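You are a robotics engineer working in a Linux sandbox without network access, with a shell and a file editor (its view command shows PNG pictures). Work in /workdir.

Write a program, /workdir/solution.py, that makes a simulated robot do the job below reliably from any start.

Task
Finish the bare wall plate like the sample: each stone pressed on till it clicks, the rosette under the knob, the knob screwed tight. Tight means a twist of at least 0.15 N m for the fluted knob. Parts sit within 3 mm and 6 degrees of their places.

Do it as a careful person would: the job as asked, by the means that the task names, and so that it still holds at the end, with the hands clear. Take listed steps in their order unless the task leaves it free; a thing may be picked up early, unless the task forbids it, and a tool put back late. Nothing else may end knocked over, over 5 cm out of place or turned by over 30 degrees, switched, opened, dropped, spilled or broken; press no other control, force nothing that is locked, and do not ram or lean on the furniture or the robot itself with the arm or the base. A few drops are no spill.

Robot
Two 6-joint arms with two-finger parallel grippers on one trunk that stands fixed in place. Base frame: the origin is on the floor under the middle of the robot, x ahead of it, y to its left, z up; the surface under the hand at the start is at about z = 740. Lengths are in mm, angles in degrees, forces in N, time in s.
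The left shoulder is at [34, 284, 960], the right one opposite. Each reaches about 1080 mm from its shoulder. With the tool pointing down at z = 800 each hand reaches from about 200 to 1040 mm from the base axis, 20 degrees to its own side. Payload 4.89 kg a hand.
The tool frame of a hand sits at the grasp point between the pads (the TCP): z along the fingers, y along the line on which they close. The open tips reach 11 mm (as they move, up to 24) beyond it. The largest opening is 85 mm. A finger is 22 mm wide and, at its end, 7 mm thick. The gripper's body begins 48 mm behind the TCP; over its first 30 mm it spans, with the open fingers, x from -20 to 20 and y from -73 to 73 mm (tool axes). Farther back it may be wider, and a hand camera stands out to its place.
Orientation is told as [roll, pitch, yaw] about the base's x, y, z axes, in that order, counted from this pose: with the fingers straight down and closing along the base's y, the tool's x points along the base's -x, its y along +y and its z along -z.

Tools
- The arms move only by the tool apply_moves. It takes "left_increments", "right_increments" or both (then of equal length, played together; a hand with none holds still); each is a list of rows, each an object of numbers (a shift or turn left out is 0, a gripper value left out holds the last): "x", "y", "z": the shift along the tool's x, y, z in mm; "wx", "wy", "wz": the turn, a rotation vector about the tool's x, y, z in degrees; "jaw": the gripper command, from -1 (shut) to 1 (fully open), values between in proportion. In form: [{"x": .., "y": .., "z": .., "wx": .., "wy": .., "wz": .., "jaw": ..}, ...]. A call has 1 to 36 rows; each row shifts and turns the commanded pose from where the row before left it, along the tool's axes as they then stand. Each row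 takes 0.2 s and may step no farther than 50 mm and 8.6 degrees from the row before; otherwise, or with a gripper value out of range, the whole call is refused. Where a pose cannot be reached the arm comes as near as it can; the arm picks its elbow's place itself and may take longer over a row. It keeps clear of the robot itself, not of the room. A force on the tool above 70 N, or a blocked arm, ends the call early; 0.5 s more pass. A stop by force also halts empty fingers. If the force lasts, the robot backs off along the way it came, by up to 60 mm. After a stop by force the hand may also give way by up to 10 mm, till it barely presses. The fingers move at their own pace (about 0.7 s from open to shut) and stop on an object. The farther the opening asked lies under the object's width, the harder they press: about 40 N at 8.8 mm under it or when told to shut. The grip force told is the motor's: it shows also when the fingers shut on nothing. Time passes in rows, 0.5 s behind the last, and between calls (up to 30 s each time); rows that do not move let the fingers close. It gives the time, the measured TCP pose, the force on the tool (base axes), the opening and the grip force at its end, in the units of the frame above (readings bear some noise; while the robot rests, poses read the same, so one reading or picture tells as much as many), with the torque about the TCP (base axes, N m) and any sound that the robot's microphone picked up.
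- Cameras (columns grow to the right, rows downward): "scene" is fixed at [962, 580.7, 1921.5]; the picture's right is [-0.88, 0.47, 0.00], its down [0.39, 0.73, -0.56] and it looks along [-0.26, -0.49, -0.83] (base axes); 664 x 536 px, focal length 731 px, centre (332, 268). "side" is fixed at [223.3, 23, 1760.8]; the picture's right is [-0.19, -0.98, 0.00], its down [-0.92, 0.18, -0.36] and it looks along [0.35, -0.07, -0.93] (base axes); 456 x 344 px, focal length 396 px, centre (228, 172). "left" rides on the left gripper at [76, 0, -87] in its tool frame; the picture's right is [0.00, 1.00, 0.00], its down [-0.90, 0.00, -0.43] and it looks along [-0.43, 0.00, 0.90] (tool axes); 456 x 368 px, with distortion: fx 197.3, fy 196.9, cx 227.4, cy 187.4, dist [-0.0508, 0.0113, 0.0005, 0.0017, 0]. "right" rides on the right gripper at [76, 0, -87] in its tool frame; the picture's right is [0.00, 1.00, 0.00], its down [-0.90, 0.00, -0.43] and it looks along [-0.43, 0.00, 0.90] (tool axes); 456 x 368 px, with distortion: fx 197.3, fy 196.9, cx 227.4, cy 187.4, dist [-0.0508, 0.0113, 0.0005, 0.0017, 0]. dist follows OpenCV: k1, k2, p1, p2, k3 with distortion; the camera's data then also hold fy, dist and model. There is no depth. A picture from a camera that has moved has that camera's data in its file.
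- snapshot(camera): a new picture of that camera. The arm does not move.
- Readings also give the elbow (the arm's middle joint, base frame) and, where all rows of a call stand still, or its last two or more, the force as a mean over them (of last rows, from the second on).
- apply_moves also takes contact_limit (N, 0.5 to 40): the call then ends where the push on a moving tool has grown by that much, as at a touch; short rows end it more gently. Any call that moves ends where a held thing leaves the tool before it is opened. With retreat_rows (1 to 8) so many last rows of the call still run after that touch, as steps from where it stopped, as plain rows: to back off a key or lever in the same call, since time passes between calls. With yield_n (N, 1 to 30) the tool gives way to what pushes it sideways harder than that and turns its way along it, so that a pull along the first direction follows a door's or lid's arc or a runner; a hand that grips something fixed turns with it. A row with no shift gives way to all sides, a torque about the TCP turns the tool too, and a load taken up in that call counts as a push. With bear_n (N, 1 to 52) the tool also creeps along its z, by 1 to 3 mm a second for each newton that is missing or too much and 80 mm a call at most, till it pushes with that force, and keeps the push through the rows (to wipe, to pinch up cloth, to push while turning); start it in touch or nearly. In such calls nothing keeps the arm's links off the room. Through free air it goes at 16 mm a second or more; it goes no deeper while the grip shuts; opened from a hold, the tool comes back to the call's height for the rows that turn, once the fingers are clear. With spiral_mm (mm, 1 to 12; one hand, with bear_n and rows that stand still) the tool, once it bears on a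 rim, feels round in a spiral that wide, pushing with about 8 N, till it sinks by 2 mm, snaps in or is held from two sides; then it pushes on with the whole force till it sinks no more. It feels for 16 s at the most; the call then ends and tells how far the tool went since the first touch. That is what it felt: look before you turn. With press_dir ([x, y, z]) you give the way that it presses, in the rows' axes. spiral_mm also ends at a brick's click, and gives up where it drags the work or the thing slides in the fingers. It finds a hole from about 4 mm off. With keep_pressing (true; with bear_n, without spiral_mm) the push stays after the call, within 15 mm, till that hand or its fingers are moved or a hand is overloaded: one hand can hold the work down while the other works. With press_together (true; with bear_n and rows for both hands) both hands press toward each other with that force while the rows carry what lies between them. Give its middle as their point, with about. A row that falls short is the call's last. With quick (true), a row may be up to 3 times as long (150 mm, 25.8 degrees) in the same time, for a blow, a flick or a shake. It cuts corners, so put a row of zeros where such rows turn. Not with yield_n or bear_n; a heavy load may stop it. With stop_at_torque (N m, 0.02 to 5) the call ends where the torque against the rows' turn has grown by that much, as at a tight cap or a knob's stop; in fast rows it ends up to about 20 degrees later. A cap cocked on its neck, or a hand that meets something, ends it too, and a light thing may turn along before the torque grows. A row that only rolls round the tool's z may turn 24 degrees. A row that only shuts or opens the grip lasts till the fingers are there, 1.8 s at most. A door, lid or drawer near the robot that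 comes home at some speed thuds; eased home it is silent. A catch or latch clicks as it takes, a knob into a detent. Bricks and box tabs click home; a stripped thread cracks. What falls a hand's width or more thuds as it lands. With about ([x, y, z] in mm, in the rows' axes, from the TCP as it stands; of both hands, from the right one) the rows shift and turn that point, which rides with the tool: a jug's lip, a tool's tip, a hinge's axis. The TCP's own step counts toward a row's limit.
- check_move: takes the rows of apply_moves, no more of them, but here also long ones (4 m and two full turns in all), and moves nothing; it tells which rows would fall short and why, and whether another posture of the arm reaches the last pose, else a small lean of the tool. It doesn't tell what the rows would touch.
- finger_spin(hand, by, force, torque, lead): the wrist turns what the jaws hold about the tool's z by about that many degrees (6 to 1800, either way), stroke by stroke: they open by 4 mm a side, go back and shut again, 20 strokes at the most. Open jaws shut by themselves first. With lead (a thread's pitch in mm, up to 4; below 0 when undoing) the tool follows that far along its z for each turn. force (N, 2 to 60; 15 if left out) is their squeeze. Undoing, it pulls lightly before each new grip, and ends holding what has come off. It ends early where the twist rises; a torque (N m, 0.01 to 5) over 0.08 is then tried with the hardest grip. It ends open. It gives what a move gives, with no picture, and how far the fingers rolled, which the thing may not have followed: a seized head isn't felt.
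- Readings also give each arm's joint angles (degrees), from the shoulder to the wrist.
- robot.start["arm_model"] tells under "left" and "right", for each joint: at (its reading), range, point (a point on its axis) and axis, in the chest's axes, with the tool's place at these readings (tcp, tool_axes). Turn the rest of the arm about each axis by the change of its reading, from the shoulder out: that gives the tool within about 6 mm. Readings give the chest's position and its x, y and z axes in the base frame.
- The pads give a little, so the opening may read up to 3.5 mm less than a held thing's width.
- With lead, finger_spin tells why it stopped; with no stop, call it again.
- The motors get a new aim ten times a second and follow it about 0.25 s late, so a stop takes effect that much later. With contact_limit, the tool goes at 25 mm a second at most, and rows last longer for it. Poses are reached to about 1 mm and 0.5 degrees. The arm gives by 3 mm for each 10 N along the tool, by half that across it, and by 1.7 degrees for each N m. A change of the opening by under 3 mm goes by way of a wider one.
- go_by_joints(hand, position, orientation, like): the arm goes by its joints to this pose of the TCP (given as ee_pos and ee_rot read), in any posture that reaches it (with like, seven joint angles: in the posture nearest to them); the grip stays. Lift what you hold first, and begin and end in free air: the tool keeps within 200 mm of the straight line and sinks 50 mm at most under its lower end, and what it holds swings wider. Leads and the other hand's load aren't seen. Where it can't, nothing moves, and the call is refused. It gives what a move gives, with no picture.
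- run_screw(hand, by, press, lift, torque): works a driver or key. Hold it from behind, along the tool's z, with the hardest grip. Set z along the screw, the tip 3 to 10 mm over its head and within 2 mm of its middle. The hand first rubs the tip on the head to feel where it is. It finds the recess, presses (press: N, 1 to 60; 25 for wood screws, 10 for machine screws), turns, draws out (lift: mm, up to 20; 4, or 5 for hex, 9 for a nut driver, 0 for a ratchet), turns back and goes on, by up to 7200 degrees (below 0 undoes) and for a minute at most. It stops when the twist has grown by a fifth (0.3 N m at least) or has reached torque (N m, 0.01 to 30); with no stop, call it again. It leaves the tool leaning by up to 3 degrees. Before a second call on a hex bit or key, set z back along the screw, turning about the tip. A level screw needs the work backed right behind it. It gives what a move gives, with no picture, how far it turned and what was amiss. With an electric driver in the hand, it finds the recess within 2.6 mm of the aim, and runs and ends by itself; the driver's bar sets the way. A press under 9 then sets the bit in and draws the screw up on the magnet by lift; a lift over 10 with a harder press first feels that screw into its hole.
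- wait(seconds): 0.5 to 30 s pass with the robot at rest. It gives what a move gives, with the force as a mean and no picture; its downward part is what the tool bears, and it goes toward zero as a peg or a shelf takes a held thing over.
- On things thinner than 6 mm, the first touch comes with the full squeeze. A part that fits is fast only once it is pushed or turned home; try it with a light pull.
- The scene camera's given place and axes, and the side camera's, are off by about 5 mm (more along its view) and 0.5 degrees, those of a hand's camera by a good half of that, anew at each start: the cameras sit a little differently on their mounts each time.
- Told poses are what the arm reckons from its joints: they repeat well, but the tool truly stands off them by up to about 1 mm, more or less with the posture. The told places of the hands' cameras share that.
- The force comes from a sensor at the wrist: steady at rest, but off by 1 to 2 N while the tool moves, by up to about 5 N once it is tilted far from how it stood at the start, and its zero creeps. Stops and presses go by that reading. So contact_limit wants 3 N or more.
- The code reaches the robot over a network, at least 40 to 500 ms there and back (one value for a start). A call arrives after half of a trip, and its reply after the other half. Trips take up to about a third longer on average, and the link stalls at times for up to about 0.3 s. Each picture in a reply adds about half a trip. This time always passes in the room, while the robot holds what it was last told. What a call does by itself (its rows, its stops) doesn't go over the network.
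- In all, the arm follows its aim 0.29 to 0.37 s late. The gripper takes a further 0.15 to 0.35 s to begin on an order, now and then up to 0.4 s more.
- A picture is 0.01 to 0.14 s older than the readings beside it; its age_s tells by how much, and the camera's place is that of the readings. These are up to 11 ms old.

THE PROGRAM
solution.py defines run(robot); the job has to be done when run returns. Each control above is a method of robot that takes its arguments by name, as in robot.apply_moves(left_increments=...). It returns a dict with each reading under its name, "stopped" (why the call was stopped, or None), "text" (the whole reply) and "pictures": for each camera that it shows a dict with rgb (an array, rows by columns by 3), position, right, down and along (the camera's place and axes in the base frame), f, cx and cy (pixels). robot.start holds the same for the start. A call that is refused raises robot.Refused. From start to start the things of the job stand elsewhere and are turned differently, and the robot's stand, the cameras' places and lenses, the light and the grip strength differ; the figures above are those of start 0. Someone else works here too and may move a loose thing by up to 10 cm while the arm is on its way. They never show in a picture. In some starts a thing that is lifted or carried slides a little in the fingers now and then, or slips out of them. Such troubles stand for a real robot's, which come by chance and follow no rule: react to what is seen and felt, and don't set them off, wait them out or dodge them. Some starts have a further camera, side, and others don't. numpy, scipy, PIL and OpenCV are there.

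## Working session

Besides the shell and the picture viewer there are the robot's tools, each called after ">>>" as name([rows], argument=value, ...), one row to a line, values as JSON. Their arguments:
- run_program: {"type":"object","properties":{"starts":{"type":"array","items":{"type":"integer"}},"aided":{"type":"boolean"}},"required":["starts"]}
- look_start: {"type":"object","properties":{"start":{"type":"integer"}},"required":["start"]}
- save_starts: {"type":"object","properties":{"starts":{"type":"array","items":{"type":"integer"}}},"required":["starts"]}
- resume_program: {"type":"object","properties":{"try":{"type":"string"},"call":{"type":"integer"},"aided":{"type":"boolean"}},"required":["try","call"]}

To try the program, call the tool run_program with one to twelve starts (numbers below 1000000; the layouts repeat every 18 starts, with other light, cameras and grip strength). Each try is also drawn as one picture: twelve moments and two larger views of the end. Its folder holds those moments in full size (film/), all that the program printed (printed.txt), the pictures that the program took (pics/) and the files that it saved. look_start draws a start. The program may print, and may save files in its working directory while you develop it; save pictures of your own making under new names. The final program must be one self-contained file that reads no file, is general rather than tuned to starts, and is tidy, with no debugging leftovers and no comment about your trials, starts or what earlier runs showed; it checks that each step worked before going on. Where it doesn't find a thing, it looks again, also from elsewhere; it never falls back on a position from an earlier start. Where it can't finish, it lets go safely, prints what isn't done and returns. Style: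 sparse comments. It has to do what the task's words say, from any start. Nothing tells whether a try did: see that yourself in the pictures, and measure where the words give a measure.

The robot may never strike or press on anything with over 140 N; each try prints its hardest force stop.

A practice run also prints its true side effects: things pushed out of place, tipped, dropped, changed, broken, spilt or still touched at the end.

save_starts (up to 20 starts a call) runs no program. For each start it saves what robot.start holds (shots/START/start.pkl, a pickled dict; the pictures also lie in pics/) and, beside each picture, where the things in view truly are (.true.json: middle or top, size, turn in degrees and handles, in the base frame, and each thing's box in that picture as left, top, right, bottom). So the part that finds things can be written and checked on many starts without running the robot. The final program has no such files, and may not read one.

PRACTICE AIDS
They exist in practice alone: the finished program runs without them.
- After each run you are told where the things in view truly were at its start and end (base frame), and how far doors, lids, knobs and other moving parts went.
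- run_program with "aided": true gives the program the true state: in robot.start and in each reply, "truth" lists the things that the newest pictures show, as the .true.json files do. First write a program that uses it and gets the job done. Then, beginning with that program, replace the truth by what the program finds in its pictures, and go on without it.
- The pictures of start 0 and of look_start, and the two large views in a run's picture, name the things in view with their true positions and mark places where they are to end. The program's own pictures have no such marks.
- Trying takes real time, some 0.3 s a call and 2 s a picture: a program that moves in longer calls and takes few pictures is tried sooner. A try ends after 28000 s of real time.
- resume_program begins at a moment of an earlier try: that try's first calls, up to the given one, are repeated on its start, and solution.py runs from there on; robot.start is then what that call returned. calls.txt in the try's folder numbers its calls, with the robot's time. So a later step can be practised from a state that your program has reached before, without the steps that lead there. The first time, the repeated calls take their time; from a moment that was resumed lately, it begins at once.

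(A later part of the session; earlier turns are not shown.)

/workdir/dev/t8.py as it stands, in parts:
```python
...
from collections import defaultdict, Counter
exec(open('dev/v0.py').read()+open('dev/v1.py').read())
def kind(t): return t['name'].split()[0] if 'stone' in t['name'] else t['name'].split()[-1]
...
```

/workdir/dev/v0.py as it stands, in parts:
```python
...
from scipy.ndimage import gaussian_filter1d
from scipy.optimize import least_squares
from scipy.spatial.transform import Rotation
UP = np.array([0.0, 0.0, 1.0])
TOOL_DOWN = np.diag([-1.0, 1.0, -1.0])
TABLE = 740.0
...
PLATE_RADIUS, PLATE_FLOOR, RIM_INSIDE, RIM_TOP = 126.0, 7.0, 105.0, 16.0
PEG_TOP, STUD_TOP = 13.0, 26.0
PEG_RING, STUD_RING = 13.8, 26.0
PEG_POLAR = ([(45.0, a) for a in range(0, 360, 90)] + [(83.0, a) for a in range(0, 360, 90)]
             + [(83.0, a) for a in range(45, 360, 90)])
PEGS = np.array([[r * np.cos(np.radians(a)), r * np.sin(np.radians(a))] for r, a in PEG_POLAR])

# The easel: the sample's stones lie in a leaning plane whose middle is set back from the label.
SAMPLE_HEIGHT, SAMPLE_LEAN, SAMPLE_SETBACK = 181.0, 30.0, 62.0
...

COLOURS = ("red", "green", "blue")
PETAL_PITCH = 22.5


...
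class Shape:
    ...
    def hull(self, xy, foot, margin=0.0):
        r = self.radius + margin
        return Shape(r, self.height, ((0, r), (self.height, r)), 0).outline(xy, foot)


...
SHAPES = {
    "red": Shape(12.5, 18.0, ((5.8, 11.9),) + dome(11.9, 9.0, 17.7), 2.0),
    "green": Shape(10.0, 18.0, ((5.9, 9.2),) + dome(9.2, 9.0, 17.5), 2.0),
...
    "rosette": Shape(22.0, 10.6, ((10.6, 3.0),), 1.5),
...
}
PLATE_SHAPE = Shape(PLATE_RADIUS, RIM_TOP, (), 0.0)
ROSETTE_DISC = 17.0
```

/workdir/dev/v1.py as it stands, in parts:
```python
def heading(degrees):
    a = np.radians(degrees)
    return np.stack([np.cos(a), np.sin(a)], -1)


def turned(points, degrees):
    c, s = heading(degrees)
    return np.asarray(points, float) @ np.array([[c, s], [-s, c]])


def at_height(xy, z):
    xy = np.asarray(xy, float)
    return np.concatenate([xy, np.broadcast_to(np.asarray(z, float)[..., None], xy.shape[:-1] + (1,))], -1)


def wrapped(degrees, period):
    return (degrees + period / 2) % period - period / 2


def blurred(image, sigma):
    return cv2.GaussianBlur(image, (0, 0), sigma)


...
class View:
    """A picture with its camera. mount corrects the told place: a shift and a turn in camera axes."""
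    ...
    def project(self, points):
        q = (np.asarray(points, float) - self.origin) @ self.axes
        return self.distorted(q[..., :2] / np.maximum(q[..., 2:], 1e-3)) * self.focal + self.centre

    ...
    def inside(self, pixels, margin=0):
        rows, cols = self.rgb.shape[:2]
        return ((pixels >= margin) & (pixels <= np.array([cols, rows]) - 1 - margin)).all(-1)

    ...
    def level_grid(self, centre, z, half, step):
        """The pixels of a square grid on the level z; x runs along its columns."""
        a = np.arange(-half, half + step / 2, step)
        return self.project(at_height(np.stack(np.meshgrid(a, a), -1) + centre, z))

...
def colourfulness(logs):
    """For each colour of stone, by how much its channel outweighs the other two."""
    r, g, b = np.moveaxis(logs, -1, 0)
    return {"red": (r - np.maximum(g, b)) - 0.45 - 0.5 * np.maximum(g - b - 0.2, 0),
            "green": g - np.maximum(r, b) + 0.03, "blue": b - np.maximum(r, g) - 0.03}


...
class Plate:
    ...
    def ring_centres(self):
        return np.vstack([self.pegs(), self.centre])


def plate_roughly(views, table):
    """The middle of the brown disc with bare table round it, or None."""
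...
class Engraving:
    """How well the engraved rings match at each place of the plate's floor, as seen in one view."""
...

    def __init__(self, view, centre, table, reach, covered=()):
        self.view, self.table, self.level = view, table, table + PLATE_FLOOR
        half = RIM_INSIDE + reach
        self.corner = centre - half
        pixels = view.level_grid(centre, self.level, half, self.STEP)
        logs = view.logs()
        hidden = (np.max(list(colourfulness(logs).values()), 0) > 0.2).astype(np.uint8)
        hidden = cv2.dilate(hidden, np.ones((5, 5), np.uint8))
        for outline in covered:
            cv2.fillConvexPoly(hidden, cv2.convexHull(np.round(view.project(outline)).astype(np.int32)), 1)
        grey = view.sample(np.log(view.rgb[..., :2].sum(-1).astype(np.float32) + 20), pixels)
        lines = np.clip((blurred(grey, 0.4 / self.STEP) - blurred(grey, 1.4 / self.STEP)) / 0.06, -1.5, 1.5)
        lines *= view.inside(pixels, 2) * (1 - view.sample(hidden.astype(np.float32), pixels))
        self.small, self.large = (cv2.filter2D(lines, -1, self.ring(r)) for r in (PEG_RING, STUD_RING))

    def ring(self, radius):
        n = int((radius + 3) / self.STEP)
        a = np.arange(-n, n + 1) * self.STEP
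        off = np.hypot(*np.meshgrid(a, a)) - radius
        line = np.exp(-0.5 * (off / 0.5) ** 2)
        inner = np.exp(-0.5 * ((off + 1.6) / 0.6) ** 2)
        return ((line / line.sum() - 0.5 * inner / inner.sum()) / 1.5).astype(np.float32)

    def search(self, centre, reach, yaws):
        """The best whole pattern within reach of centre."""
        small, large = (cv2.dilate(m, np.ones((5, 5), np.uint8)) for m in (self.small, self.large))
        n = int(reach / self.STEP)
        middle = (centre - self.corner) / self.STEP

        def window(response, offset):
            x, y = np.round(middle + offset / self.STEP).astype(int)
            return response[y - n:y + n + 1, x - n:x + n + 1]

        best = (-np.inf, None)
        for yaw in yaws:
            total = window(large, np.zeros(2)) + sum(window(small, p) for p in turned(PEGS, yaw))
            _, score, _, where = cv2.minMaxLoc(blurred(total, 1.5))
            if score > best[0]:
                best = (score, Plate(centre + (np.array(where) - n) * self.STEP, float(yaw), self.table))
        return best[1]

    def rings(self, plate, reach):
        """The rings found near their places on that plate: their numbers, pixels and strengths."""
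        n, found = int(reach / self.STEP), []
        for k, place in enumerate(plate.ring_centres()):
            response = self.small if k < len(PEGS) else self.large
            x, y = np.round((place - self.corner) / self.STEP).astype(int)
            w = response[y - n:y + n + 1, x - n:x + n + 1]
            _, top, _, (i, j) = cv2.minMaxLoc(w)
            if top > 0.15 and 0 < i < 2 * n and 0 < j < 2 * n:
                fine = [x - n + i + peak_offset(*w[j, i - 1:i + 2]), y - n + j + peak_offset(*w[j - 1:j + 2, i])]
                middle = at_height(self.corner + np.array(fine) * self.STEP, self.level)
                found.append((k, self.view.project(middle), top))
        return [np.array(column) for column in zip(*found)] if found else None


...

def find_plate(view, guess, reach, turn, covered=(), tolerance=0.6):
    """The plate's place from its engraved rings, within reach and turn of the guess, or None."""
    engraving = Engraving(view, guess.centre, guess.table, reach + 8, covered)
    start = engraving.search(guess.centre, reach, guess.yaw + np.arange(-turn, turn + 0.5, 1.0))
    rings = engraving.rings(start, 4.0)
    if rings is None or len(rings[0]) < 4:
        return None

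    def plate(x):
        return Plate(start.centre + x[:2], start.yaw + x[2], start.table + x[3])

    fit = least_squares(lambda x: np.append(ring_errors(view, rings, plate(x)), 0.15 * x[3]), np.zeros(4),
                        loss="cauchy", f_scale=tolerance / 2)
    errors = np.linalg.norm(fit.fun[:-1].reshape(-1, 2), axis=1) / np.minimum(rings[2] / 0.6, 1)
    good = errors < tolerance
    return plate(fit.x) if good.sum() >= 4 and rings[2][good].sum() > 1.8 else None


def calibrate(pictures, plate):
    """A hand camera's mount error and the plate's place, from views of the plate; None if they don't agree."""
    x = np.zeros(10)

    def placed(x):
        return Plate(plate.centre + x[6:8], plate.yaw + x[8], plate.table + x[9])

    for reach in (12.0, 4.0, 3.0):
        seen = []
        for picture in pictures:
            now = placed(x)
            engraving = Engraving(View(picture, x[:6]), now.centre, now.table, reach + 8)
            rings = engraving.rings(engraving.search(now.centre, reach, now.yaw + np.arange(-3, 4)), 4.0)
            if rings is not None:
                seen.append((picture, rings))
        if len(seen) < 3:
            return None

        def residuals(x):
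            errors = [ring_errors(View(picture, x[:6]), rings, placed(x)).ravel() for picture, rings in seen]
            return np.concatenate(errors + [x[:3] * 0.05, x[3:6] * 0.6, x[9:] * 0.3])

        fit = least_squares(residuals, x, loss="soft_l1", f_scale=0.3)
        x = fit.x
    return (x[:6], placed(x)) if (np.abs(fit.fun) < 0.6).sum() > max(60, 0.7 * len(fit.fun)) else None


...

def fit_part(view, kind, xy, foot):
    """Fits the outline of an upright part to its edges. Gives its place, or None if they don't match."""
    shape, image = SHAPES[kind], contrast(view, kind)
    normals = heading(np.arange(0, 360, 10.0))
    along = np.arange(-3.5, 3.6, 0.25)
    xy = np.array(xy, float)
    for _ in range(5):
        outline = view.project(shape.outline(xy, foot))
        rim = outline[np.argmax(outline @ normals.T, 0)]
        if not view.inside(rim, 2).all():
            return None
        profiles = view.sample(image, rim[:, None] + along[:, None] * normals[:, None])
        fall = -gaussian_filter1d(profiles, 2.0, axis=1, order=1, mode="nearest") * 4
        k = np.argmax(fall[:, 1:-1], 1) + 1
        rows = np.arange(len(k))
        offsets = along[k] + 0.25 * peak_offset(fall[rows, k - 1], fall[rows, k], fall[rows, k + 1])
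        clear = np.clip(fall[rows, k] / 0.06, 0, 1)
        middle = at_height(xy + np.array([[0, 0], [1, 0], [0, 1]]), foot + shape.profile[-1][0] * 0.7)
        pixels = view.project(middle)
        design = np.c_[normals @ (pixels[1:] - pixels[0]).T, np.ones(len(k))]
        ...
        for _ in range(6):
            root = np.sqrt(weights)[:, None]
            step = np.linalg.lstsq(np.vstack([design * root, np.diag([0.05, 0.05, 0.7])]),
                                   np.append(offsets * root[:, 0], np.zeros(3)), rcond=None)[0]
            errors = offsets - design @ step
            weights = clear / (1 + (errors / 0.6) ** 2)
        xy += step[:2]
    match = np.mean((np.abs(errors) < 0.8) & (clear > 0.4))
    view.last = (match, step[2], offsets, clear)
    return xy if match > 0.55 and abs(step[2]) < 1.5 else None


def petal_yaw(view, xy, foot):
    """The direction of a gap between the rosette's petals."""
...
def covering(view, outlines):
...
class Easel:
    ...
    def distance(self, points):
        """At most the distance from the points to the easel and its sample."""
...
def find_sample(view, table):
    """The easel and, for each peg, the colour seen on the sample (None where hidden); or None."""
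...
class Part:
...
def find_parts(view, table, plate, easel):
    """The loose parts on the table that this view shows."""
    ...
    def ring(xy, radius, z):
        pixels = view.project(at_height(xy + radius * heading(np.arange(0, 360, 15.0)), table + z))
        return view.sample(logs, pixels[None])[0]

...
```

```bash
cd /workdir; python3 - <<'E'
s=open('dev/v1.py').read()
import re
s=re.sub(r" *FEAT.append.*\n","",s)
s=s.replace("    view.last = (match, step[2], offsets, clear)\n","")
# stones as landmarks
s=s.replace('''        hidden = (np.max(list(colourfulness(logs).values()), 0) > 0.2).astype(np.uint8)
        hidden = cv2.dilate(hidden, np.ones((5, 5), np.uint8))
        for outline in covered:
            cv2.fillConvexPoly(hidden, cv2.convexHull(np.round(view.project(outline)).astype(np.int32)), 1)
''','''        self.covered = covering(view, covered)
        glass = {colour: level > 0.2 for colour, level in colourfulness(logs).items()}
        hidden = cv2.dilate(np.any(list(glass.values()), 0).astype(np.uint8), np.ones((5, 5), np.uint8)) | self.covered
''')
s=s.replace('''        self.small, self.large = (cv2.filter2D(lines, -1, self.ring(r)) for r in (PEG_RING, STUD_RING))
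''','''        self.small, self.large = (cv2.filter2D(lines, -1, self.ring(r)) for r in (PEG_RING, STUD_RING))
        pixels = view.level_grid(centre, self.level + 11, half, self.STEP)
        self.glass = {colour: blurred(view.sample((glass[colour] & ~self.covered).astype(np.float32), pixels)
                                      * view.inside(pixels), 6 / self.STEP) for colour in set(stones.values())}
''')
s=s.replace('''    def __init__(self, view, centre, table, reach, covered=()):
        self.view, self.table, self.level = view, table, table + PLATE_FLOOR
''','''    def __init__(self, view, centre, table, reach, stones, covered=()):
        self.view, self.table, self.level, self.stones = view, table, table + PLATE_FLOOR, stones
''')
s=s.replace('''            total = window(large, np.zeros(2)) + sum(window(small, p) for p in turned(PEGS, yaw))
''','''            places = turned(PEGS, yaw)
            total = window(large, np.zeros(2)) + sum(window(small, place) for place in places)
            total = total + sum(window(self.glass[colour], places[peg]) for peg, colour in self.stones.items())
''')
s=s.replace('''        for k, place in enumerate(plate.ring_centres()):
            response''','''        for k, place in enumerate(plate.ring_centres()):
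            if k in self.stones:
                stone = fit_part(self.view, self.stones[k], place, self.level, self.covered)
                if stone is not None:
                    found.append((k, self.view.project(at_height(stone, self.level)), 0.5))
                continue
            response''')
s=s.replace('''def find_plate(view, guess, reach, turn, covered=(), tolerance=0.6):''','''def find_plate(view, guess, reach, turn, stones, covered=(), tolerance=0.7):''')
s=s.replace("Engraving(view, guess.centre, guess.table, reach + 8, covered)","Engraving(view, guess.centre, guess.table, reach + 8, stones, covered)")
s=s.replace("now.centre, now.table, reach + 8)","now.centre, now.table, reach + 8, {})")
s=s.replace("def fit_part(view, kind, xy, foot):","def fit_part(view, kind, xy, foot, covered=None):")
s=s.replace('''        if not view.inside(rim, 2).all():
            return None
''','''        if not view.inside(rim, 2).all() or (covered is not None and (
                view.sample(covered.astype(np.uint8), rim[None]).mean() > 0.2)):
            return None
''')
open('dev/v1.py','w').write(s)
E
cat > dev/m.py <<'E'


class Trouble(Exception):
    """A step did not work."""


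@dataclass
class Pose:
    """A place of the TCP. The tool leans toward its heading, about the line on which the fingers close."""
    position: np.ndarray
    yaw: float = 0.0
    lean: float = 0.0

    def __post_init__(self):
        self.position = np.array(self.position, float)
        self.axes = Rotation.from_euler("yz", [-self.lean, self.yaw], degrees=True).as_matrix() @ TOOL_DOWN

    def shifted(self, by):
        return Pose(self.position + by, self.yaw, self.lean)

    def toward(self, goal, share):
        return Pose(self.position + share * (goal.position - self.position),
                    self.yaw + share * (goal.yaw - self.yaw), self.lean + share * (goal.lean - self.lean))

    def steps(self, goal):
        turn = np.hypot(goal.yaw - self.yaw, goal.lean - self.lean)
        count = int(max(np.linalg.norm(goal.position - self.position) / 45, turn / 7)) + 1
        return [self.toward(goal, k / count) for k in range(1, count + 1)]

    def place(self, points):
        return self.position + points @ self.axes.T


def tip_length(opening):
    return np.interp(opening, [0, 22, 45, 85], [24.0, 24.2, 21.7, 10.8])


def finger_points(opening, side):
    return np.array([[x, side * (opening / 2 + share * thickness), tip_length(opening) - up]
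                     for up, thickness in FINGER_THICKNESS
                     for x in np.linspace(-1, 1, 5) * FINGER_HALF_WIDTH for share in (0, 1)])


def foot_in_hand(kind, lean):
    """Where, in tool axes, the foot of an upright part lies that is gripped with this lean."""
    shape = SHAPES[kind]
    c, s = heading(lean)
    across = FINGER_HALF_WIDTH * s
    drop = (FINGER_HALF_WIDTH - across) * s + shape.grip
    return np.array([across + drop * s, 0.0, tip_length(2 * shape.radius) + drop * c])


def holding(foot, in_hand, yaw, lean):
    pose = Pose(foot, yaw, lean)
    return pose.shifted(-pose.axes @ in_hand)


@dataclass
class Hold:
    kind: str
    lean: float
    foot: np.ndarray  # in tool axes


class Arm:
    def __init__(self, robot, name):
        self.robot, self.name, self.reading = robot, name, robot.start
        self.side = 1 if name == "left" else -1
        self.base = np.add(robot.start["chest position"], robot.start["arm_model"][name]["point"][0])
        self.mount = np.zeros(6)
        self.hold = None
        self.heard = ""

    def read(self, key):
        return np.array(self.reading[f"{self.name}_{key}"], float)

    def pose(self):
        _, pitch, yaw = self.read("ee_rot")
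        pose = Pose(self.read("ee_pos"), yaw, -pitch)
        pose.axes = Rotation.from_euler("xyz", self.read("ee_rot"), degrees=True).as_matrix() @ TOOL_DOWN
        return pose

    def foot(self):
        return self.pose().place(self.hold.foot)

    def bearing(self, point):
        return np.degrees(np.arctan2(point[1] - self.base[1], point[0] - self.base[0]))

    def forearm_end(self, pose):
        """The first wrist joint's place, and its distance from the shoulder in the plane of the arm."""
        wrist = pose.position - TOOL_LENGTH * pose.axes[:, 2]
        out = max(np.linalg.norm((wrist - self.base)[:2]), WRIST_OFFSET)
        along = heading(self.bearing(wrist) + self.side * np.degrees(np.arcsin(WRIST_OFFSET / out)))
        c, s = heading(np.degrees(np.arctan2(pose.axes[:2, 2] @ along, -pose.axes[2, 2])))
        far, high = np.sqrt(out ** 2 - WRIST_OFFSET ** 2) - WRIST_LINK * c, wrist[2] - self.base[2] - WRIST_LINK * s
        return self.base + at_height(far * along, high), np.hypot(far, high)

    def reaches(self, pose):
        return all(MIN_STRETCH < self.forearm_end(p)[1] < MAX_STRETCH for p in (pose, pose.shifted(LIFT * UP)))

    def take(self, reading):
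        self.reading = reading
        self.heard += str(reading.get("heard", ""))

    def play(self, rows, **options):
        """Returns why the call was stopped, or None."""
        self.take(self.robot.apply_moves(**{f"{self.name}_increments": rows}, **options))
        return self.reading["stopped"]

    def move(self, *goals, opening=None, **options):
        rows, last = [], self.pose()
        for goal in goals:
            for pose in last.steps(goal):
                turn = Rotation.from_matrix(last.axes.T @ pose.axes).as_rotvec(degrees=True)
                values = np.append(last.axes.T @ (pose.position - last.position), turn)
                rows.append(dict(zip(("x", "y", "z", "wx", "wy", "wz"), values.tolist())))
                last = pose
        if opening is not None:
            rows[0]["jaw"] = self.jaw(opening)
        for first in range(0, len(rows), 36):
            if self.play(rows[first:first + 36], **options):
                break
        return self.reading["stopped"]

    def miss(self, goal):
        return np.linalg.norm(self.pose().position - goal.position)

    def settle(self, goal, tolerance=0.4):
        for _ in range(3):
            if self.miss(goal) > tolerance:
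                self.move(goal)

    @staticmethod
    def jaw(opening):
        return float(np.clip(2 * opening / FULL_OPENING - 1, -1, 1))

    def grip(self, opening):
        self.play([{"jaw": self.jaw(opening)}, {}])

    def has(self, kind):
        return -4 < self.read("gripper_width") - 2 * SHAPES[kind].radius < 1.5 and self.read("gripper_force") > 10

    def picture(self):
        return self.robot.snapshot(camera=self.name)["pictures"][self.name]

    def look(self):
        return View(self.picture(), self.mount)

    def outlines(self):
        """What hides the scene from the hand's camera."""
        pose, opening = self.pose(), float(self.read("gripper_width"))
        hiding = [pose.place(finger_points(opening, side)) for side in (1, -1)] + [pose.place(GRIPPER_BODY)]
        if self.hold:
            foot = self.foot()
            hiding.append(SHAPES[self.hold.kind].hull(foot[:2], foot[2], 1.0))
        return hiding


class Job:
    def __init__(self, robot):
        self.robot = robot
        self.arms = [Arm(robot, "left"), Arm(robot, "right")]
        self.active = None
        self.plate = self.easel = None
        self.wanted = [None] * len(PEGS)
        self.stones = {}  # peg: colour of the stone that has clicked on it
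        self.parts = []
        self.rosette_on = self.knob_on = self.knob_tight = False

    def level(self, height=0.0):
        return self.plate.table + height

    # Moving about

    def easel_room(self, arm, pose):
        if self.easel is None:
            return np.inf
        hand = self.easel.distance(pose.place(HAND_POINTS)).min()
        return min(hand, self.easel.distance(arm.forearm_end(pose)[0][None])[0] - WRIST_RADIUS)

    def room(self, arm, pose, opening, ignored=None):
        """The gap between the hand and the nearest thing."""
        rings = [(*part.xy, 0, SHAPES[part.kind].radius, part.raised + SHAPES[part.kind].height)
                 for part in self.parts if part is not ignored]
        rings += [(*self.plate.pegs()[peg], 0, SHAPES[colour].radius, PLATE_FLOOR + SHAPES[colour].height)
                  for peg, colour in self.stones.items()]
        rings.append((*self.plate.centre, (PLATE_RADIUS + RIM_INSIDE) / 2, (PLATE_RADIUS - RIM_INSIDE) / 2, RIM_TOP))
        x, y, radius, half, top = np.array(rings).T[:, :, None]
        points = pose.place(np.vstack([finger_points(opening, side) for side in (1, -1)]))
        beside = np.abs(np.hypot(points[:, 0] - x, points[:, 1] - y) - radius) - half
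        return min(np.maximum(beside, points[:, 2] - self.level(top)).min(), self.easel_room(arm, pose) - EASEL_MARGIN)

    def park(self, arm):
        self.travel(arm, Pose(PARK * [1, arm.side, 1]), FULL_OPENING)

    def use(self, arm):
        if self.active not in (None, arm):
            self.park(self.active)
        self.active = arm

    def travel(self, arm, goal, opening=None):
        """Goes through free air, round the easel if need be."""
        start = arm.pose()
        enough = min(self.easel_room(arm, start), self.easel_room(arm, goal), 45) - 5
        for back in range(0, 301, 30):
            line = max(start.position[0], goal.position[0]) - back
            path = [p.shifted([line - p.position[0], 0, 0]) for p in (start, goal) if p.position[0] > line] + [goal]
            poses = [pose for a, b in zip([start] + path, path) for pose in a.steps(b)]
            if all(self.easel_room(arm, pose) >= enough for pose in poses):
                break
        for _ in range(3):
            stopped = arm.move(*path, opening=opening)
            self.check_hold(arm)
            if stopped:
                raise Trouble(f"the {arm.name} hand was stopped on its way")
            if arm.miss(goal) < 4:
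                return
            path = [goal]
        raise Trouble(f"the {arm.name} hand did not get where it was sent")

    def rise(self, arm, tips=LIFT):
        """Straight up, till the finger tips are that high over the table."""
        for _ in range(2):
            pose = arm.pose()
            missing = self.level(tips) + tip_length(arm.read("gripper_width")) - pose.position[2]
            if missing > 4:
                arm.move(pose.shifted(missing * UP))

    # Looking

    def notice(self, view):
        for part in find_parts(view, self.level(), self.plate, self.easel):
            same = [p for p in self.parts if np.linalg.norm(p.xy - part.xy) < 14 + 0.015 * max(p.range, part.range)]
            if not any(p.range < 0.7 * part.range for p in same):
                self.parts = [p for p in self.parts if p not in same] + [part]

    def scene(self):
        return View(self.robot.snapshot(camera="scene")["pictures"]["scene"])

    def survey_pictures(self, arm, spots):
        self.use(arm)
        pictures = []
        for x, y, lean in spots:
            self.travel(arm, Pose([x, y * arm.side, PARK[2]], 0, lean), FULL_OPENING)
            pictures.append(arm.picture())
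        return pictures

    def find_bare_plate(self, arm, guess):
        self.use(arm)
        for ahead, height, reach in ((20, 140, 40), (-30, 130, 70), (60, 120, 130)):
            self.travel(arm, Pose(at_height(guess.centre + [ahead, 0], guess.table + height)), FULL_OPENING)
            view = arm.look()
            plate = find_plate(view, guess, reach, 45, {}, tolerance=1.5)
            if plate is not None:
                return plate, view.picture
        raise Trouble("the bare plate is not where it seemed to be")

    def calibrate(self, arm):
        plate, picture = self.find_bare_plate(arm, self.plate)
        pictures = [picture]
        for yaw, lean, ahead, height in ((70, 0, 20, 85), (0, 0, 20, 85), (-70, 0, 20, 85), (0, 25, -10, 75)):
            self.travel(arm, Pose(at_height(plate.centre + ahead * heading(yaw), plate.table + height), yaw, lean))
            pictures.append(arm.picture())
        result = calibrate(pictures, plate)
        if result is None:
            raise Trouble("the views of the plate do not agree")
        arm.mount, self.plate = result

    def read_sample(self, arm):
        for shift, height in (([-30, 0], 190), ([-90, 120], 220), ([-90, -120], 220)):
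            self.travel(arm, Pose(at_height(self.plate.centre + shift, self.level(height)), 0, 40), FULL_OPENING)
            sample = find_sample(arm.look(), self.level())
            if sample is not None and None not in sample[1]:
                self.easel, self.wanted = sample
                return
        raise Trouble("the sample could not be read")

    def look_around(self):
        views = [View(picture) for picture in self.robot.start["pictures"].values()]
        for arm in self.arms:
            self.park(arm)
        self.active = None
        scene = self.scene()
        surveys = [self.survey_pictures(self.arms[0], SURVEYS[0])]
        centre = plate_roughly(views + [scene] + [View(picture) for picture in surveys[0]], TABLE)
        if centre is None:
            raise Trouble("the bare plate was not found")
        self.plate = Plate(centre, 0.0, TABLE)
        self.calibrate(self.arms[0])
        self.read_sample(self.arms[0])
        surveys.append(self.survey_pictures(self.arms[1], SURVEYS[0]))
        self.calibrate(self.arms[1])
        self.notice(scene)
        for arm, pictures in zip(self.arms, surveys):
            for picture in pictures:
                self.notice(View(picture, arm.mount))

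    def loose(self, kinds):
        """The loose parts of these kinds; looks for them if none is known."""
        searches = [(arm, spot) for spots in SURVEYS for arm in sorted(self.arms, key=lambda a: a is not self.active)
                    for spot in spots]
        while not (found := [part for part in self.parts if part.kind in kinds]):
            if not searches:
                raise Trouble(f"no loose {' or '.join(sorted(kinds))} part was found")
            arm, spot = searches.pop(0)
            self.notice(View(self.survey_pictures(arm, [spot])[0], arm.mount))
        return found

    def locate_plate(self, arm, view):
        """Updates the plate's place and returns the view that it was found in."""
        for ahead, height in ((20, 130), (-40, 160), (None, None)):
            for reach, turn in ((5, 3), (110, 45)):
                plate = find_plate(view, self.plate, reach, turn, self.stones, arm.outlines())
                if plate is not None:
                    self.plate = Plate(plate.centre, plate.yaw, self.plate.table)
                    return view
            if ahead is None:
                raise Trouble("the plate is not where it was")
            pose = arm.pose()
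            self.travel(arm, Pose(at_height(self.plate.centre + ahead * heading(pose.yaw), self.level(height)),
                                  pose.yaw, pose.lean))
            view = arm.look()

    # Planning

    def best_pose(self, arm, kind, foot, lean, spare, ignored=None):
        """Cost and pose of the roomiest way for this arm to hold such a part at that place."""
        best = (np.inf, None)
        for turn in np.arange(-90, 91, 7.5):
            pose = holding(foot, foot_in_hand(kind, lean), arm.bearing(foot) + turn, lean)
            if arm.reaches(pose):
                room = self.room(arm, pose, 2 * SHAPES[kind].radius + spare, ignored)
                cost = max(AMPLE_ROOM - room, 0) ** 2 + 0.03 * abs(pose.yaw)
                if room > 0 and cost < best[0]:
                    best = (cost, pose)
        return best

    def plan(self, part, foot, leans):
        """The arm and lean that best take the part to that place, or None."""
        best = (np.inf, None)
        for arm in self.arms:
            for lean in leans:
                cost = 0.6 * lean + 3 * (arm is not self.active)
                if cost < best[0]:
                    cost += self.best_pose(arm, part.kind, self.foot_of(part), lean, PICK_SPARE, part)[0]
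                if cost < best[0]:
                    cost += self.best_pose(arm, part.kind, foot, lean, RELEASE_SPARE, part)[0]
                if cost < best[0]:
                    best = (cost, (arm, lean))
        return best[1]

    def foot_of(self, part):
        return at_height(part.xy, self.level(part.raised))

    def free_spot(self, near):
        """A clear place on the table within easy reach of both hands."""
        spots = np.stack(np.meshgrid(np.arange(450, 760, 15.0), np.arange(-330, 331, 15.0)), -1).reshape(-1, 2)
        gaps = [np.linalg.norm(spots - part.xy, axis=1) - SHAPES[part.kind].radius for part in self.parts]
        gaps += [np.linalg.norm(spots - self.plate.centre, axis=1) - PLATE_RADIUS,
                 self.easel.distance(at_height(spots, self.level())) - 60]
        gaps += [EASY_REACH + 70 - np.linalg.norm(spots - arm.base[:2], axis=1) for arm in self.arms]
        cost = 20 * np.maximum(70 - np.min(gaps, 0), 0) + np.linalg.norm(spots - near[:2], axis=1)
        return at_height(spots[cost.argmin()], self.level())

    def next_stone(self):
        """A loose stone and its peg, paired so that no hand has to stretch more than it must."""
        free = [peg for peg in range(len(PEGS)) if peg not in self.stones]
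        stones, pegs = self.loose({self.wanted[peg] for peg in free}), self.plate.pegs()

        def strain(arm, stone, peg):
            far = max(np.linalg.norm(xy - arm.base[:2]) for xy in (stone.xy, pegs[peg]))
            return max(far - EASY_REACH, 0) ** 2 + 0.01 * far

        costs = np.array([[[strain(arm, stone, peg) + 1e7 * (stone.kind != self.wanted[peg]) for arm in self.arms]
                           for peg in free] for stone in stones])
        pairs = [(i, j) for i, j in zip(*linear_sum_assignment(costs.min(2))) if costs[i, j].min() < 1e7]
        i, j = min(pairs, key=lambda p: (self.arms[costs[p].argmin()] is not self.active, free[p[1]] // 4))
        return stones[i], free[j]

    # Handling

    def check_hold(self, arm):
        if arm.hold and not arm.has(arm.hold.kind):
            kind, arm.hold = arm.hold.kind, None
            raise Trouble(f"the {kind} part left the fingers")

    def pick(self, arm, part, lean):
        self.use(arm)
        kind, opening = part.kind, 2 * SHAPES[part.kind].radius + PICK_SPARE
        for _ in range(3):
            pose = self.best_pose(arm, kind, self.foot_of(part), lean, PICK_SPARE, part)[1]
            if pose is None:
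                raise Trouble(f"there is no room to grip the {kind} part")
            self.travel(arm, pose.shifted(LIFT * UP), opening + 12)
            view, expected = arm.look(), part.xy
            self.parts.remove(part)
            self.notice(view)
            near = [p for p in self.parts if p.kind == kind and np.linalg.norm(p.xy - expected) < 35]
            if not near:
                raise Trouble(f"the {kind} part is no longer where it was seen")
            part = min(near, key=lambda p: np.linalg.norm(p.xy - expected))
            xy = fit_part(view, kind, part.xy, self.level(part.raised))
            if xy is not None:
                part.xy = xy
                if np.linalg.norm(xy - expected) < 12:
                    break
        else:
            raise Trouble(f"the {kind} part could not be made out")
        pose = self.best_pose(arm, kind, self.foot_of(part), lean, PICK_SPARE, part)[1]
        if pose is None:
            raise Trouble(f"there is no room to grip the {kind} part")
        above = pose.shifted((SHAPES["knob"].height + 6) * UP)
        arm.move(above, opening=opening)
        arm.settle(above, 0.8)
        if arm.move(pose, contact_limit=TOUCH) and arm.pose().position[2] > pose.position[2] + 2.5:
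            raise Trouble(f"the fingers met something beside the {kind} part")
        arm.settle(pose, 0.7)
        arm.grip(0)
        if not arm.has(kind):
            arm.grip(opening)
            raise Trouble(f"the fingers missed the {kind} part")
        now = arm.pose()
        in_hand = now.axes.T @ (self.foot_of(part) - now.position) * [1, 0, 1]
        arm.hold = Hold(kind, lean, in_hand)
        self.parts.remove(part)
        arm.move(now.shifted(LIFT * UP))
        self.check_hold(arm)

    def let_go(self, arm):
        arm.grip(2 * SHAPES[arm.hold.kind].radius + RELEASE_SPARE)
        arm.hold = None
        self.rise(arm)

    def set_down(self, arm, spot):
        hold = arm.hold
        pose = self.best_pose(arm, hold.kind, spot, hold.lean, RELEASE_SPARE)[1]
        self.travel(arm, pose.shifted(LIFT * UP))
        arm.move(pose.shifted(-6 * UP), contact_limit=TOUCH)
        self.check_hold(arm)
        part = Part(hold.kind, arm.foot()[:2])
        self.parts.append(part)
        self.let_go(arm)
        return part

    def fetch(self, part, foot, leans):
        """Picks the part up so that it can be put at that place, by way of the table if no one grip does it."""
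        plan = self.plan(part, foot, leans)
        if plan is None:
            spot = self.free_spot(part.xy)
            first = self.plan(part, spot, LEANS)
            if first is None:
                raise Trouble(f"no hand can get at the {part.kind} part")
            self.pick(first[0], part, first[1])
            part = self.set_down(first[0], spot)
            plan = self.plan(part, foot, leans)
            if plan is None:
                raise Trouble(f"no hand can put the {part.kind} part in its place")
        self.pick(plan[0], part, plan[1])
        return plan[0]

    def hover(self, arm, ring, height):
        """Brings the held part over a peg or the stud. Measures plate and grip there; returns pose and view."""
        hold = arm.hold
        for _ in range(3):
            target = self.plate.ring_centres()[ring]
            pose = self.best_pose(arm, hold.kind, at_height(target, self.level(height)), hold.lean, RELEASE_SPARE)[1]
            if pose is None:
                raise Trouble(f"there is no room to put the {hold.kind} part on")
            self.travel(arm, pose.shifted((LIFT - PLATE_FLOOR) * UP))
            view = arm.look()
            if self.locate_plate(arm, view) is view and np.linalg.norm(self.plate.ring_centres()[ring] - target) < 8:
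                break
        foot = arm.foot()
        xy = fit_part(view, hold.kind, foot[:2], foot[2])
        if xy is None:
            raise Trouble(f"the {hold.kind} part does not sit well in the fingers")
        hold.foot = hold.foot + arm.pose().axes.T @ at_height(xy - foot[:2], 0)
        return pose, view

    def over(self, arm, ring, height, yaw):
        foot = at_height(self.plate.ring_centres()[ring], self.level(height))
        return holding(foot, arm.hold.foot, yaw, arm.hold.lean)

    def come_close(self, arm, goal):
        """Down to just over the peg or stud."""
        if not arm.move(goal, contact_limit=TOUCH):
            arm.settle(goal)
        self.check_hold(arm)

    def feel_in(self, arm, force):
        down = arm.pose().axes.T @ -UP
        arm.play([{}] * 8, bear_n=force, spiral_mm=4, press_dir=down.tolist())
        self.check_hold(arm)

    def height(self, arm):
        return arm.foot()[2] - self.level()

    def recover(self):
        arm = self.active
        if arm is None or self.easel is None:
            return
        self.rise(arm)
        if arm.hold and arm.has(arm.hold.kind):
            self.set_down(arm, self.free_spot(arm.foot()))
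        arm.hold = None

    # The steps of the job

    def set_stone(self):
        stone, peg = self.next_stone()
        arm = self.fetch(stone, at_height(self.plate.pegs()[peg], self.level(PLATE_FLOOR)), LEANS)
        arm.heard = ""
        for _ in range(3):
            pose, _ = self.hover(arm, peg, PLATE_FLOOR)
            self.come_close(arm, self.over(arm, peg, PEG_TOP + 2, pose.yaw))
            self.feel_in(arm, PRESS)
            if "snap" in arm.heard:
                break
            self.rise(arm)
        else:
            raise Trouble(f"the {stone.kind} stone did not click")
        self.let_go(arm)
        view = arm.look()
        view = self.locate_plate(arm, view)
        seen = fit_part(view, stone.kind, self.plate.pegs()[peg], self.level(PLATE_FLOOR))
        if seen is None or np.linalg.norm(seen - self.plate.pegs()[peg]) > 2.5:
            raise Trouble(f"the {stone.kind} stone is not on its peg")
        self.stones[peg] = stone.kind
        self.notice(view)

    def fit_rosette(self):
        rosette = min(self.loose({"rosette"}), key=lambda part: part.range)
        arm = self.fetch(rosette, at_height(self.plate.centre, self.level(PLATE_FLOOR)), LEANS)
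        for _ in range(3):
            _, view = self.hover(arm, STUD, PLATE_FLOOR)
            foot = arm.foot()
            yaw = arm.pose().yaw + wrapped(self.plate.yaw - petal_yaw(view, foot[:2], foot[2]), PETAL_PITCH)
            self.come_close(arm, self.over(arm, STUD, STUD_TOP + 3, yaw))
            arm.move(self.over(arm, STUD, PLATE_FLOOR - 3, yaw), contact_limit=TOUCH)
            self.check_hold(arm)
            if self.height(arm) > STUD_TOP - 6:
                self.feel_in(arm, 8)
            if self.height(arm) < PLATE_FLOOR + 3:
                break
            self.rise(arm)
        else:
            raise Trouble("the rosette did not go down the stud")
        self.let_go(arm)
        view = self.locate_plate(arm, arm.look())
        print("petal", wrapped(petal_yaw(view, self.plate.centre, self.level(PLATE_FLOOR)) - self.plate.yaw, PETAL_PITCH))
        self.rosette_on = True

    def screw_knob(self):
        knob = min(self.loose({"knob"}), key=lambda part: part.range)
        arm = self.fetch(knob, at_height(self.plate.centre, self.level(KNOB_SEAT)), [0])
        for _ in range(3):
            pose, _ = self.hover(arm, STUD, KNOB_SEAT)
            self.come_close(arm, self.over(arm, STUD, STUD_TOP + 3, pose.yaw))
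            arm.move(self.over(arm, STUD, KNOB_SEAT - 2, pose.yaw), contact_limit=4)
            self.check_hold(arm)
            print("knob height", self.height(arm))
            if abs(self.height(arm) - KNOB_START) < 1.5:
                break
            self.rise(arm, LIFT + 20)
        else:
            raise Trouble("the knob did not sit on the thread")
        for _ in range(5):
            arm.take(self.robot.finger_spin(hand=arm.name, by=720, force=15, torque=TIGHTEN, lead=THREAD_PITCH))
            if arm.reading["stopped"]:
                break
        print("knob height", self.height(arm))
        arm.grip(0)
        before = arm.read("torque")[2]
        arm.play([{"wz": 1.0}] * 20, stop_at_torque=0.2)
        print("twist", arm.read("torque")[2] - before)
        self.let_go(arm)
        self.knob_tight = True

    def undone(self):
        missing = len(PEGS) - len(self.stones)
        return ([f"{missing} of the stones"] * (missing > 0) + ["the rosette"] * (not self.rosette_on)
                + ["the knob"] * (not self.knob_tight))

    def next_step(self):
        if None in self.wanted:
            self.look_around()
        elif len(self.stones) < len(PEGS):
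            self.set_stone()
        elif not self.rosette_on:
            self.fit_rosette()
        else:
            self.screw_knob()

    def finish(self):
        setbacks = 0
        while self.undone() and setbacks < MAX_SETBACKS:
            try:
                self.next_step()
            except Trouble as trouble:
                setbacks += 1
                print(f"Setback: {trouble}.")
                self.recover()
        if self.active:
            self.park(self.active)
        print("Not done: " + ", ".join(self.undone()) + "." if self.undone() else "The plate is finished.")


def run(robot):
    Job(robot).finish()
E
python3 - <<'E'
s=open('/workdir/dev/v0.py').read()
s=s.replace("import least_squares","import least_squares, linear_sum_assignment")
s=s.replace('''COLOURS = ("red", "green", "blue")
PETAL_PITCH = 22.5
''','''PETAL_PITCH, ROSETTE_DISC = 22.5, 17.0
KNOB_START, KNOB_SEAT, THREAD_PITCH = 23.7, 17.6, 1.0

# The arms, and the hand in tool axes.
WRIST_OFFSET, WRIST_LINK, WRIST_RADIUS, TOOL_LENGTH = 127.0, 100.0, 60.0, 242.0
MIN_STRETCH, MAX_STRETCH, EASY_REACH = 180.0, 800.0, 880.0
FULL_OPENING, FINGER_HALF_WIDTH = 85.0, 11.0
FINGER_THICKNESS = ((0, 7), (6, 8), (12, 10), (20, 14), (28, 19), (45, 28))  # by distance from the tip
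GRIPPER_BODY = np.array([[x, y, z] for x in (-20, 20) for y in (-73, 73) for z in (-48, -78)], float)
HAND_POINTS = np.array([[x * dx, y * dy, z] for dx in (-1, 0, 1) for dy in (-1, 0, 1) for x, y, z in (
    (11, 30, 24), (15, 55, -15), (20, 73, -48), (20, 73, -78), (65, 45, -105), (65, 45, -150), (50, 50, -220),
    (55, 55, -300))] + [[100, y, z] for y in (-25, 25) for z in (-75, -115)], float)

# The way of working.
PARK = np.array([430.0, 520.0, 960.0])
SURVEYS = (((520, 230, 0), (680, 230, 25)), ((450, 430, 0), (680, 450, 25), (700, 60, 25), (430, 60, 0)))  # x, y, lean
LEANS = (0, 10, 17, 24, 30)
LIFT, PICK_SPARE, RELEASE_SPARE = 48.0, 12.0, 7.0
AMPLE_ROOM, EASEL_MARGIN = 7.0, 10.0
TOUCH, PRESS, TIGHTEN = 5.0, 14.0, 0.24
MAX_SETBACKS = 8
''')
s=s.replace("ROSETTE_DISC = 17.0\n","").replace("PLATE_SHAPE = Shape(PLATE_RADIUS, RIM_TOP, (), 0.0)\nROSETTE_DISC = 17.0","PLATE_SHAPE = Shape(PLATE_RADIUS, RIM_TOP, (), 0.0)")
s=s.replace("for r, a in PEG_POLAR])\n","for r, a in PEG_POLAR])\nSTUD = len(PEGS)  # its number among the engraved rings\n")
open('/workdir/dev/v0.py','w').write(s)
E
cat > dev/dbg.py <<'E'


# ---- debug wrapper ----
import pickle as _pk, sys as _sys, traceback as _tb, time as _time
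_log = open("log.txt", "w"); _T = {"truth": [], "n": 0, "t": 0, "job": None}; _snaps = []
def _p(*a):
    _log.write(" ".join(str(np.round(x, 2).tolist()) if isinstance(x, (np.ndarray, float)) else str(x) for x in a) + "\n"); _log.flush()
_print = print
def print(*a):
    _p("PRINT", *a); _print(f"[{_T['n']}]", *a)
def _kind(t): return t["name"].split()[0] if "stone" in t["name"] else t["name"].split()[-1]
class _Robot:
    def __init__(s, r): s._r = r; s.start = r.start; s.Refused = r.Refused
    def __getattr__(s, name):
        f = getattr(s._r, name)
        def call(**k):
            L = f(**k); _T["n"] += 1
            who = [x.name for x in _tb.extract_stack()[:-1] if x.name not in ("call", "play", "run", "finish", "next_step", "_run", "<module>")][-3:]
            if name == "snapshot":
                _T["truth"] = L.get("truth", [])
                j = _T["job"]
                _snaps.append(dict(n=_T["n"], who=who, cam=k["camera"], pic=L["pictures"][k["camera"]], truth=_T["truth"], read=_T.get("read"),
                                   mounts={a.name: a.mount for a in j.arms}, stones=dict(j.stones), plate=j.plate and vars(j.plate).copy(),
                                   easel=j.easel and vars(j.easel).copy(), hold={a.name: a.hold and vars(a.hold).copy() for a in j.arms}))
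                odd = [(_kind(t), t["centre"], t["tilt"]) for t in _T["truth"] if t.get("tilt", 0) > 3 and "sample" not in t["name"] and t["centre"][2] < 830]
                _p(_T["n"], "snap", k["camera"], "/".join(who), "pic", len(_snaps) - 1, odd or "")
            else:
                h = k.get("hand") or ("left" if "left_increments" in k else "right")
                _T["read"] = {a: b for a, b in L.items() if a.startswith(("left_", "right_"))}
                ex = {a: b for a, b in L.items() if not a.startswith(("left", "right", "chest", "time", "text", "truth", "pictures", "stopped"))}
                _p(_T["n"], L["time"], h[0], "/".join(who), L[h + "_ee_pos"], L[h + "_ee_rot"], "F", L[h + "_wrist_force"], "Tz", L[h + "_torque"][2], "w", L[h + "_gripper_width"], L[h + "_gripper_force"], (L["stopped"] or "")[:110].replace("stopped in row", "STOP"), ex or "")
            return L
        return call
_fit_part, _find_plate = fit_part, find_plate
def fit_part(view, kind, xy, foot, *a, **k):
    r = _fit_part(view, kind, xy, foot, *a, **k); who = _sys._getframe(1).f_code.co_name
    if who != "rings":
        c = [t for t in _T["truth"] if _kind(t) == kind]
        t = min(c, key=lambda t: np.linalg.norm(np.array(t["centre"]) - at_height(xy, foot + 9))) if c else None
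        _p("   FIT", who, kind, "moved", None if r is None else r - xy, "err", None if r is None or not t else r - t["centre"][:2], "dz", t and float(foot + SHAPES[kind].height / 2 - t["centre"][2]), t and (t["centre"], t["yaw"], t["tilt"]))
    return r
def find_plate(view, guess, reach, *a, **k):
    r = _find_plate(view, guess, reach, *a, **k); t = [t for t in _T["truth"] if t["name"] == "bare wall plate"]
    _p("   PLATE", reach, *(["FAIL"] if r is None else ["moved", np.append(r.centre - guess.centre, [r.yaw - guess.yaw, r.table - guess.table]), "err", t and np.append(r.centre - t[0]["centre"][:2], wrapped(r.yaw - t[0]["yaw"], 90))]))
    return r
def run(robot):
    job = _T["job"] = Job(_Robot(robot)); t0 = _time.time()
    try:
        job.finish()
    finally:
        _pk.dump(_snaps, open("snaps.pkl", "wb")); _print("calls", _T["n"], "real", round(_time.time() - t0))
E
cat > mk.sh <<'E'
#!/bin/bash
cd /workdir
if [ "$1" = final ]; then cat dev/v0.py dev/v1.py dev/m.py > solution.py; else cat dev/v0.py dev/v1.py dev/m.py dev/dbg.py $1 > solution.py; fi
python3 -m py_compile solution.py && rm -rf __pycache__; python3 -m pyflakes solution.py 2>/dev/null; wc -l solution.py
E
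chmod +x mk.sh; ./mk.sh; tail -5 dev/v0.py; python3 --version
```

```text
1207 solution.py
    "blue": Shape(10.0, 18.0, ((5.8, 9.4),) + dome(9.4, 9.0, 17.7), 2.0),
    "rosette": Shape(22.0, 10.6, ((10.6, 3.0),), 1.5),
    "knob": Shape(12.0, 29.0, ((0.5, 9.3), (11.0, 11.4)) + dome(11.4, 19.0, 28.5), 7.0),
}
PLATE_SHAPE = Shape(PLATE_RADIUS, RIM_TOP, (), 0.0)
Python 3.13.15
```

>>> run_program(starts=[0,5], aided=true)

```text
start 0: the program ran to its end; ended at 762 s after 417 calls; force stops 0; side effects: none; picture: runs/010_start0/film.png
truly, at the start (base frame, mm): bare wall plate middle [647.0, -45.0, 753.0], turned -90.0 degrees; enamel rosette middle [559.0, 148.0, 745.0], turned -144.0 degrees; fluted knob middle [629.0, -346.0, 755.0], turned 160.0 degrees; green stone middle [701.0, 284.0, 749.0], turned 126.0 degrees; green stone middle [777.0, -254.0, 749.0], turned 159.0 degrees; green stone middle [737.0, 112.0, 749.0], turned 179.0 degrees; green stone middle [541.0, -259.0, 749.0], turned 90.0 degrees; red stone middle [760.0, 154.0, 749.0], turned 175.0 degrees; blue stone middle [889.0, 202.0, 749.0], turned -112.0 degrees; red stone middle [442.0, -253.0, 749.0], turned 46.0 degrees; blue stone middle [811.0, -95.0, 749.0], turned -100.0 degrees; red stone middle [518.0, 231.0, 749.0], turned 147.0 degrees; blue stone middle [453.0, 21.0, 749.0], turned 67.0 degrees; red stone middle [638.0, -259.0, 749.0], turned -170.0 degrees; blue stone middle [745.0, -382.0, 749.0], turned -118.0 degrees
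truly, at the end (base frame, mm): bare wall plate middle [644.0, -45.0, 753.0], turned -90.0 degrees; enamel rosette middle [559.0, 148.0, 745.0], turned -144.0 degrees; fluted knob middle [629.0, -346.0, 755.0], turned 160.0 degrees; green stone middle [599.0, -45.0, 756.0], turned 120.0 degrees; green stone middle [689.0, -46.0, 756.0], turned 162.0 degrees; green stone middle [644.0, 0.0, 756.0], turned 160.0 degrees; green stone middle [644.0, -90.0, 756.0], turned 85.0 degrees; red stone middle [644.0, 38.0, 756.0], turned 80.0 degrees; blue stone middle [703.0, 13.0, 756.0], turned -70.0 degrees; red stone middle [610.0, -146.0, 759.0], turned 122.0 degrees; blue stone middle [702.0, -104.0, 756.0], turned -150.0 degrees; red stone middle [561.0, -45.0, 756.0], turned 149.0 degrees; blue stone middle [585.0, -104.0, 756.0], turned 110.0 degrees; red stone middle [644.0, -128.0, 756.0], turned -82.0 degrees; blue stone middle [585.0, 13.0, 756.0], turned -164.0 degrees
[73] Setback: the red part left the fingers.
[142] Setback: the blue part does not sit well in the fingers.
[281] Setback: no loose red part was found.
[308] Setback: no loose red part was found.
[335] Setback: no loose red part was found.
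[362] Setback: no loose red part was found.
[389] Setback: no loose red part was found.
[416] Setback: no loose red part was found.
[417] Not done: 1 of the stones, the rosette, the knob.
calls 417 real 1098

start 5: the program ran to its end; ended at 680 s after 320 calls; force stops 0; side effects: none; picture: runs/010_start5/film.png
truly, at the start (base frame, mm): bare wall plate middle [695.0, 0.0, 753.0], turned -90.0 degrees; enamel rosette middle [695.0, 242.0, 745.0], turned 70.0 degrees; fluted knob middle [850.0, -64.0, 755.0], turned 173.0 degrees; green stone middle [721.0, 182.0, 749.0], turned -73.0 degrees; green stone middle [718.0, -287.0, 749.0], turned -112.0 degrees; green stone middle [799.0, 258.0, 749.0], turned 126.0 degrees; green stone middle [766.0, -253.0, 749.0], turned -46.0 degrees; red stone middle [624.0, 354.0, 749.0], turned 160.0 degrees; blue stone middle [797.0, 171.0, 749.0], turned -34.0 degrees; red stone middle [771.0, -205.0, 749.0], turned -59.0 degrees; blue stone middle [576.0, 238.0, 749.0], turned -31.0 degrees; red stone middle [854.0, 118.0, 749.0], turned -32.0 degrees; blue stone middle [632.0, -231.0, 749.0], turned -156.0 degrees; red stone middle [523.0, -56.0, 749.0], turned -17.0 degrees; blue stone middle [875.0, -167.0, 749.0], turned -97.0 degrees
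truly, at the end (base frame, mm): bare wall plate middle [694.0, 0.0, 753.0], turned -94.0 degrees; enamel rosette middle [694.0, -1.0, 752.0], turned 23.0 degrees; fluted knob middle [694.0, 0.0, 772.0], turned 154.0 degrees; green stone middle [697.0, 45.0, 756.0], turned -81.0 degrees; green stone middle [649.0, 3.0, 756.0], turned -114.0 degrees; green stone middle [739.0, -3.0, 756.0], turned 119.0 degrees; green stone middle [691.0, -45.0, 756.0], turned -84.0 degrees; red stone middle [700.0, 83.0, 756.0], turned 67.0 degrees; blue stone middle [757.0, 54.0, 756.0], turned 2.0 degrees; red stone middle [688.0, -83.0, 756.0], turned 23.0 degrees; blue stone middle [640.0, 63.0, 756.0], turned -86.0 degrees; red stone middle [777.0, -6.0, 756.0], turned -30.0 degrees; blue stone middle [632.0, -55.0, 756.0], turned -117.0 degrees; red stone middle [611.0, 6.0, 756.0], turned -21.0 degrees; blue stone middle [749.0, -63.0, 756.0], turned -151.0 degrees
[260] petal 4.690241929508284
[270] Setback: the knob part does not sit well in the fingers.
[282] Setback: the knob part does not sit well in the fingers.
[296] Setback: the knob part does not sit well in the fingers.
[311] knob height 24.299590981851566
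[315] knob height 20.185448361257613
[317] twist -0.23
[320] The plate is finished.
calls 320 real 1132
```

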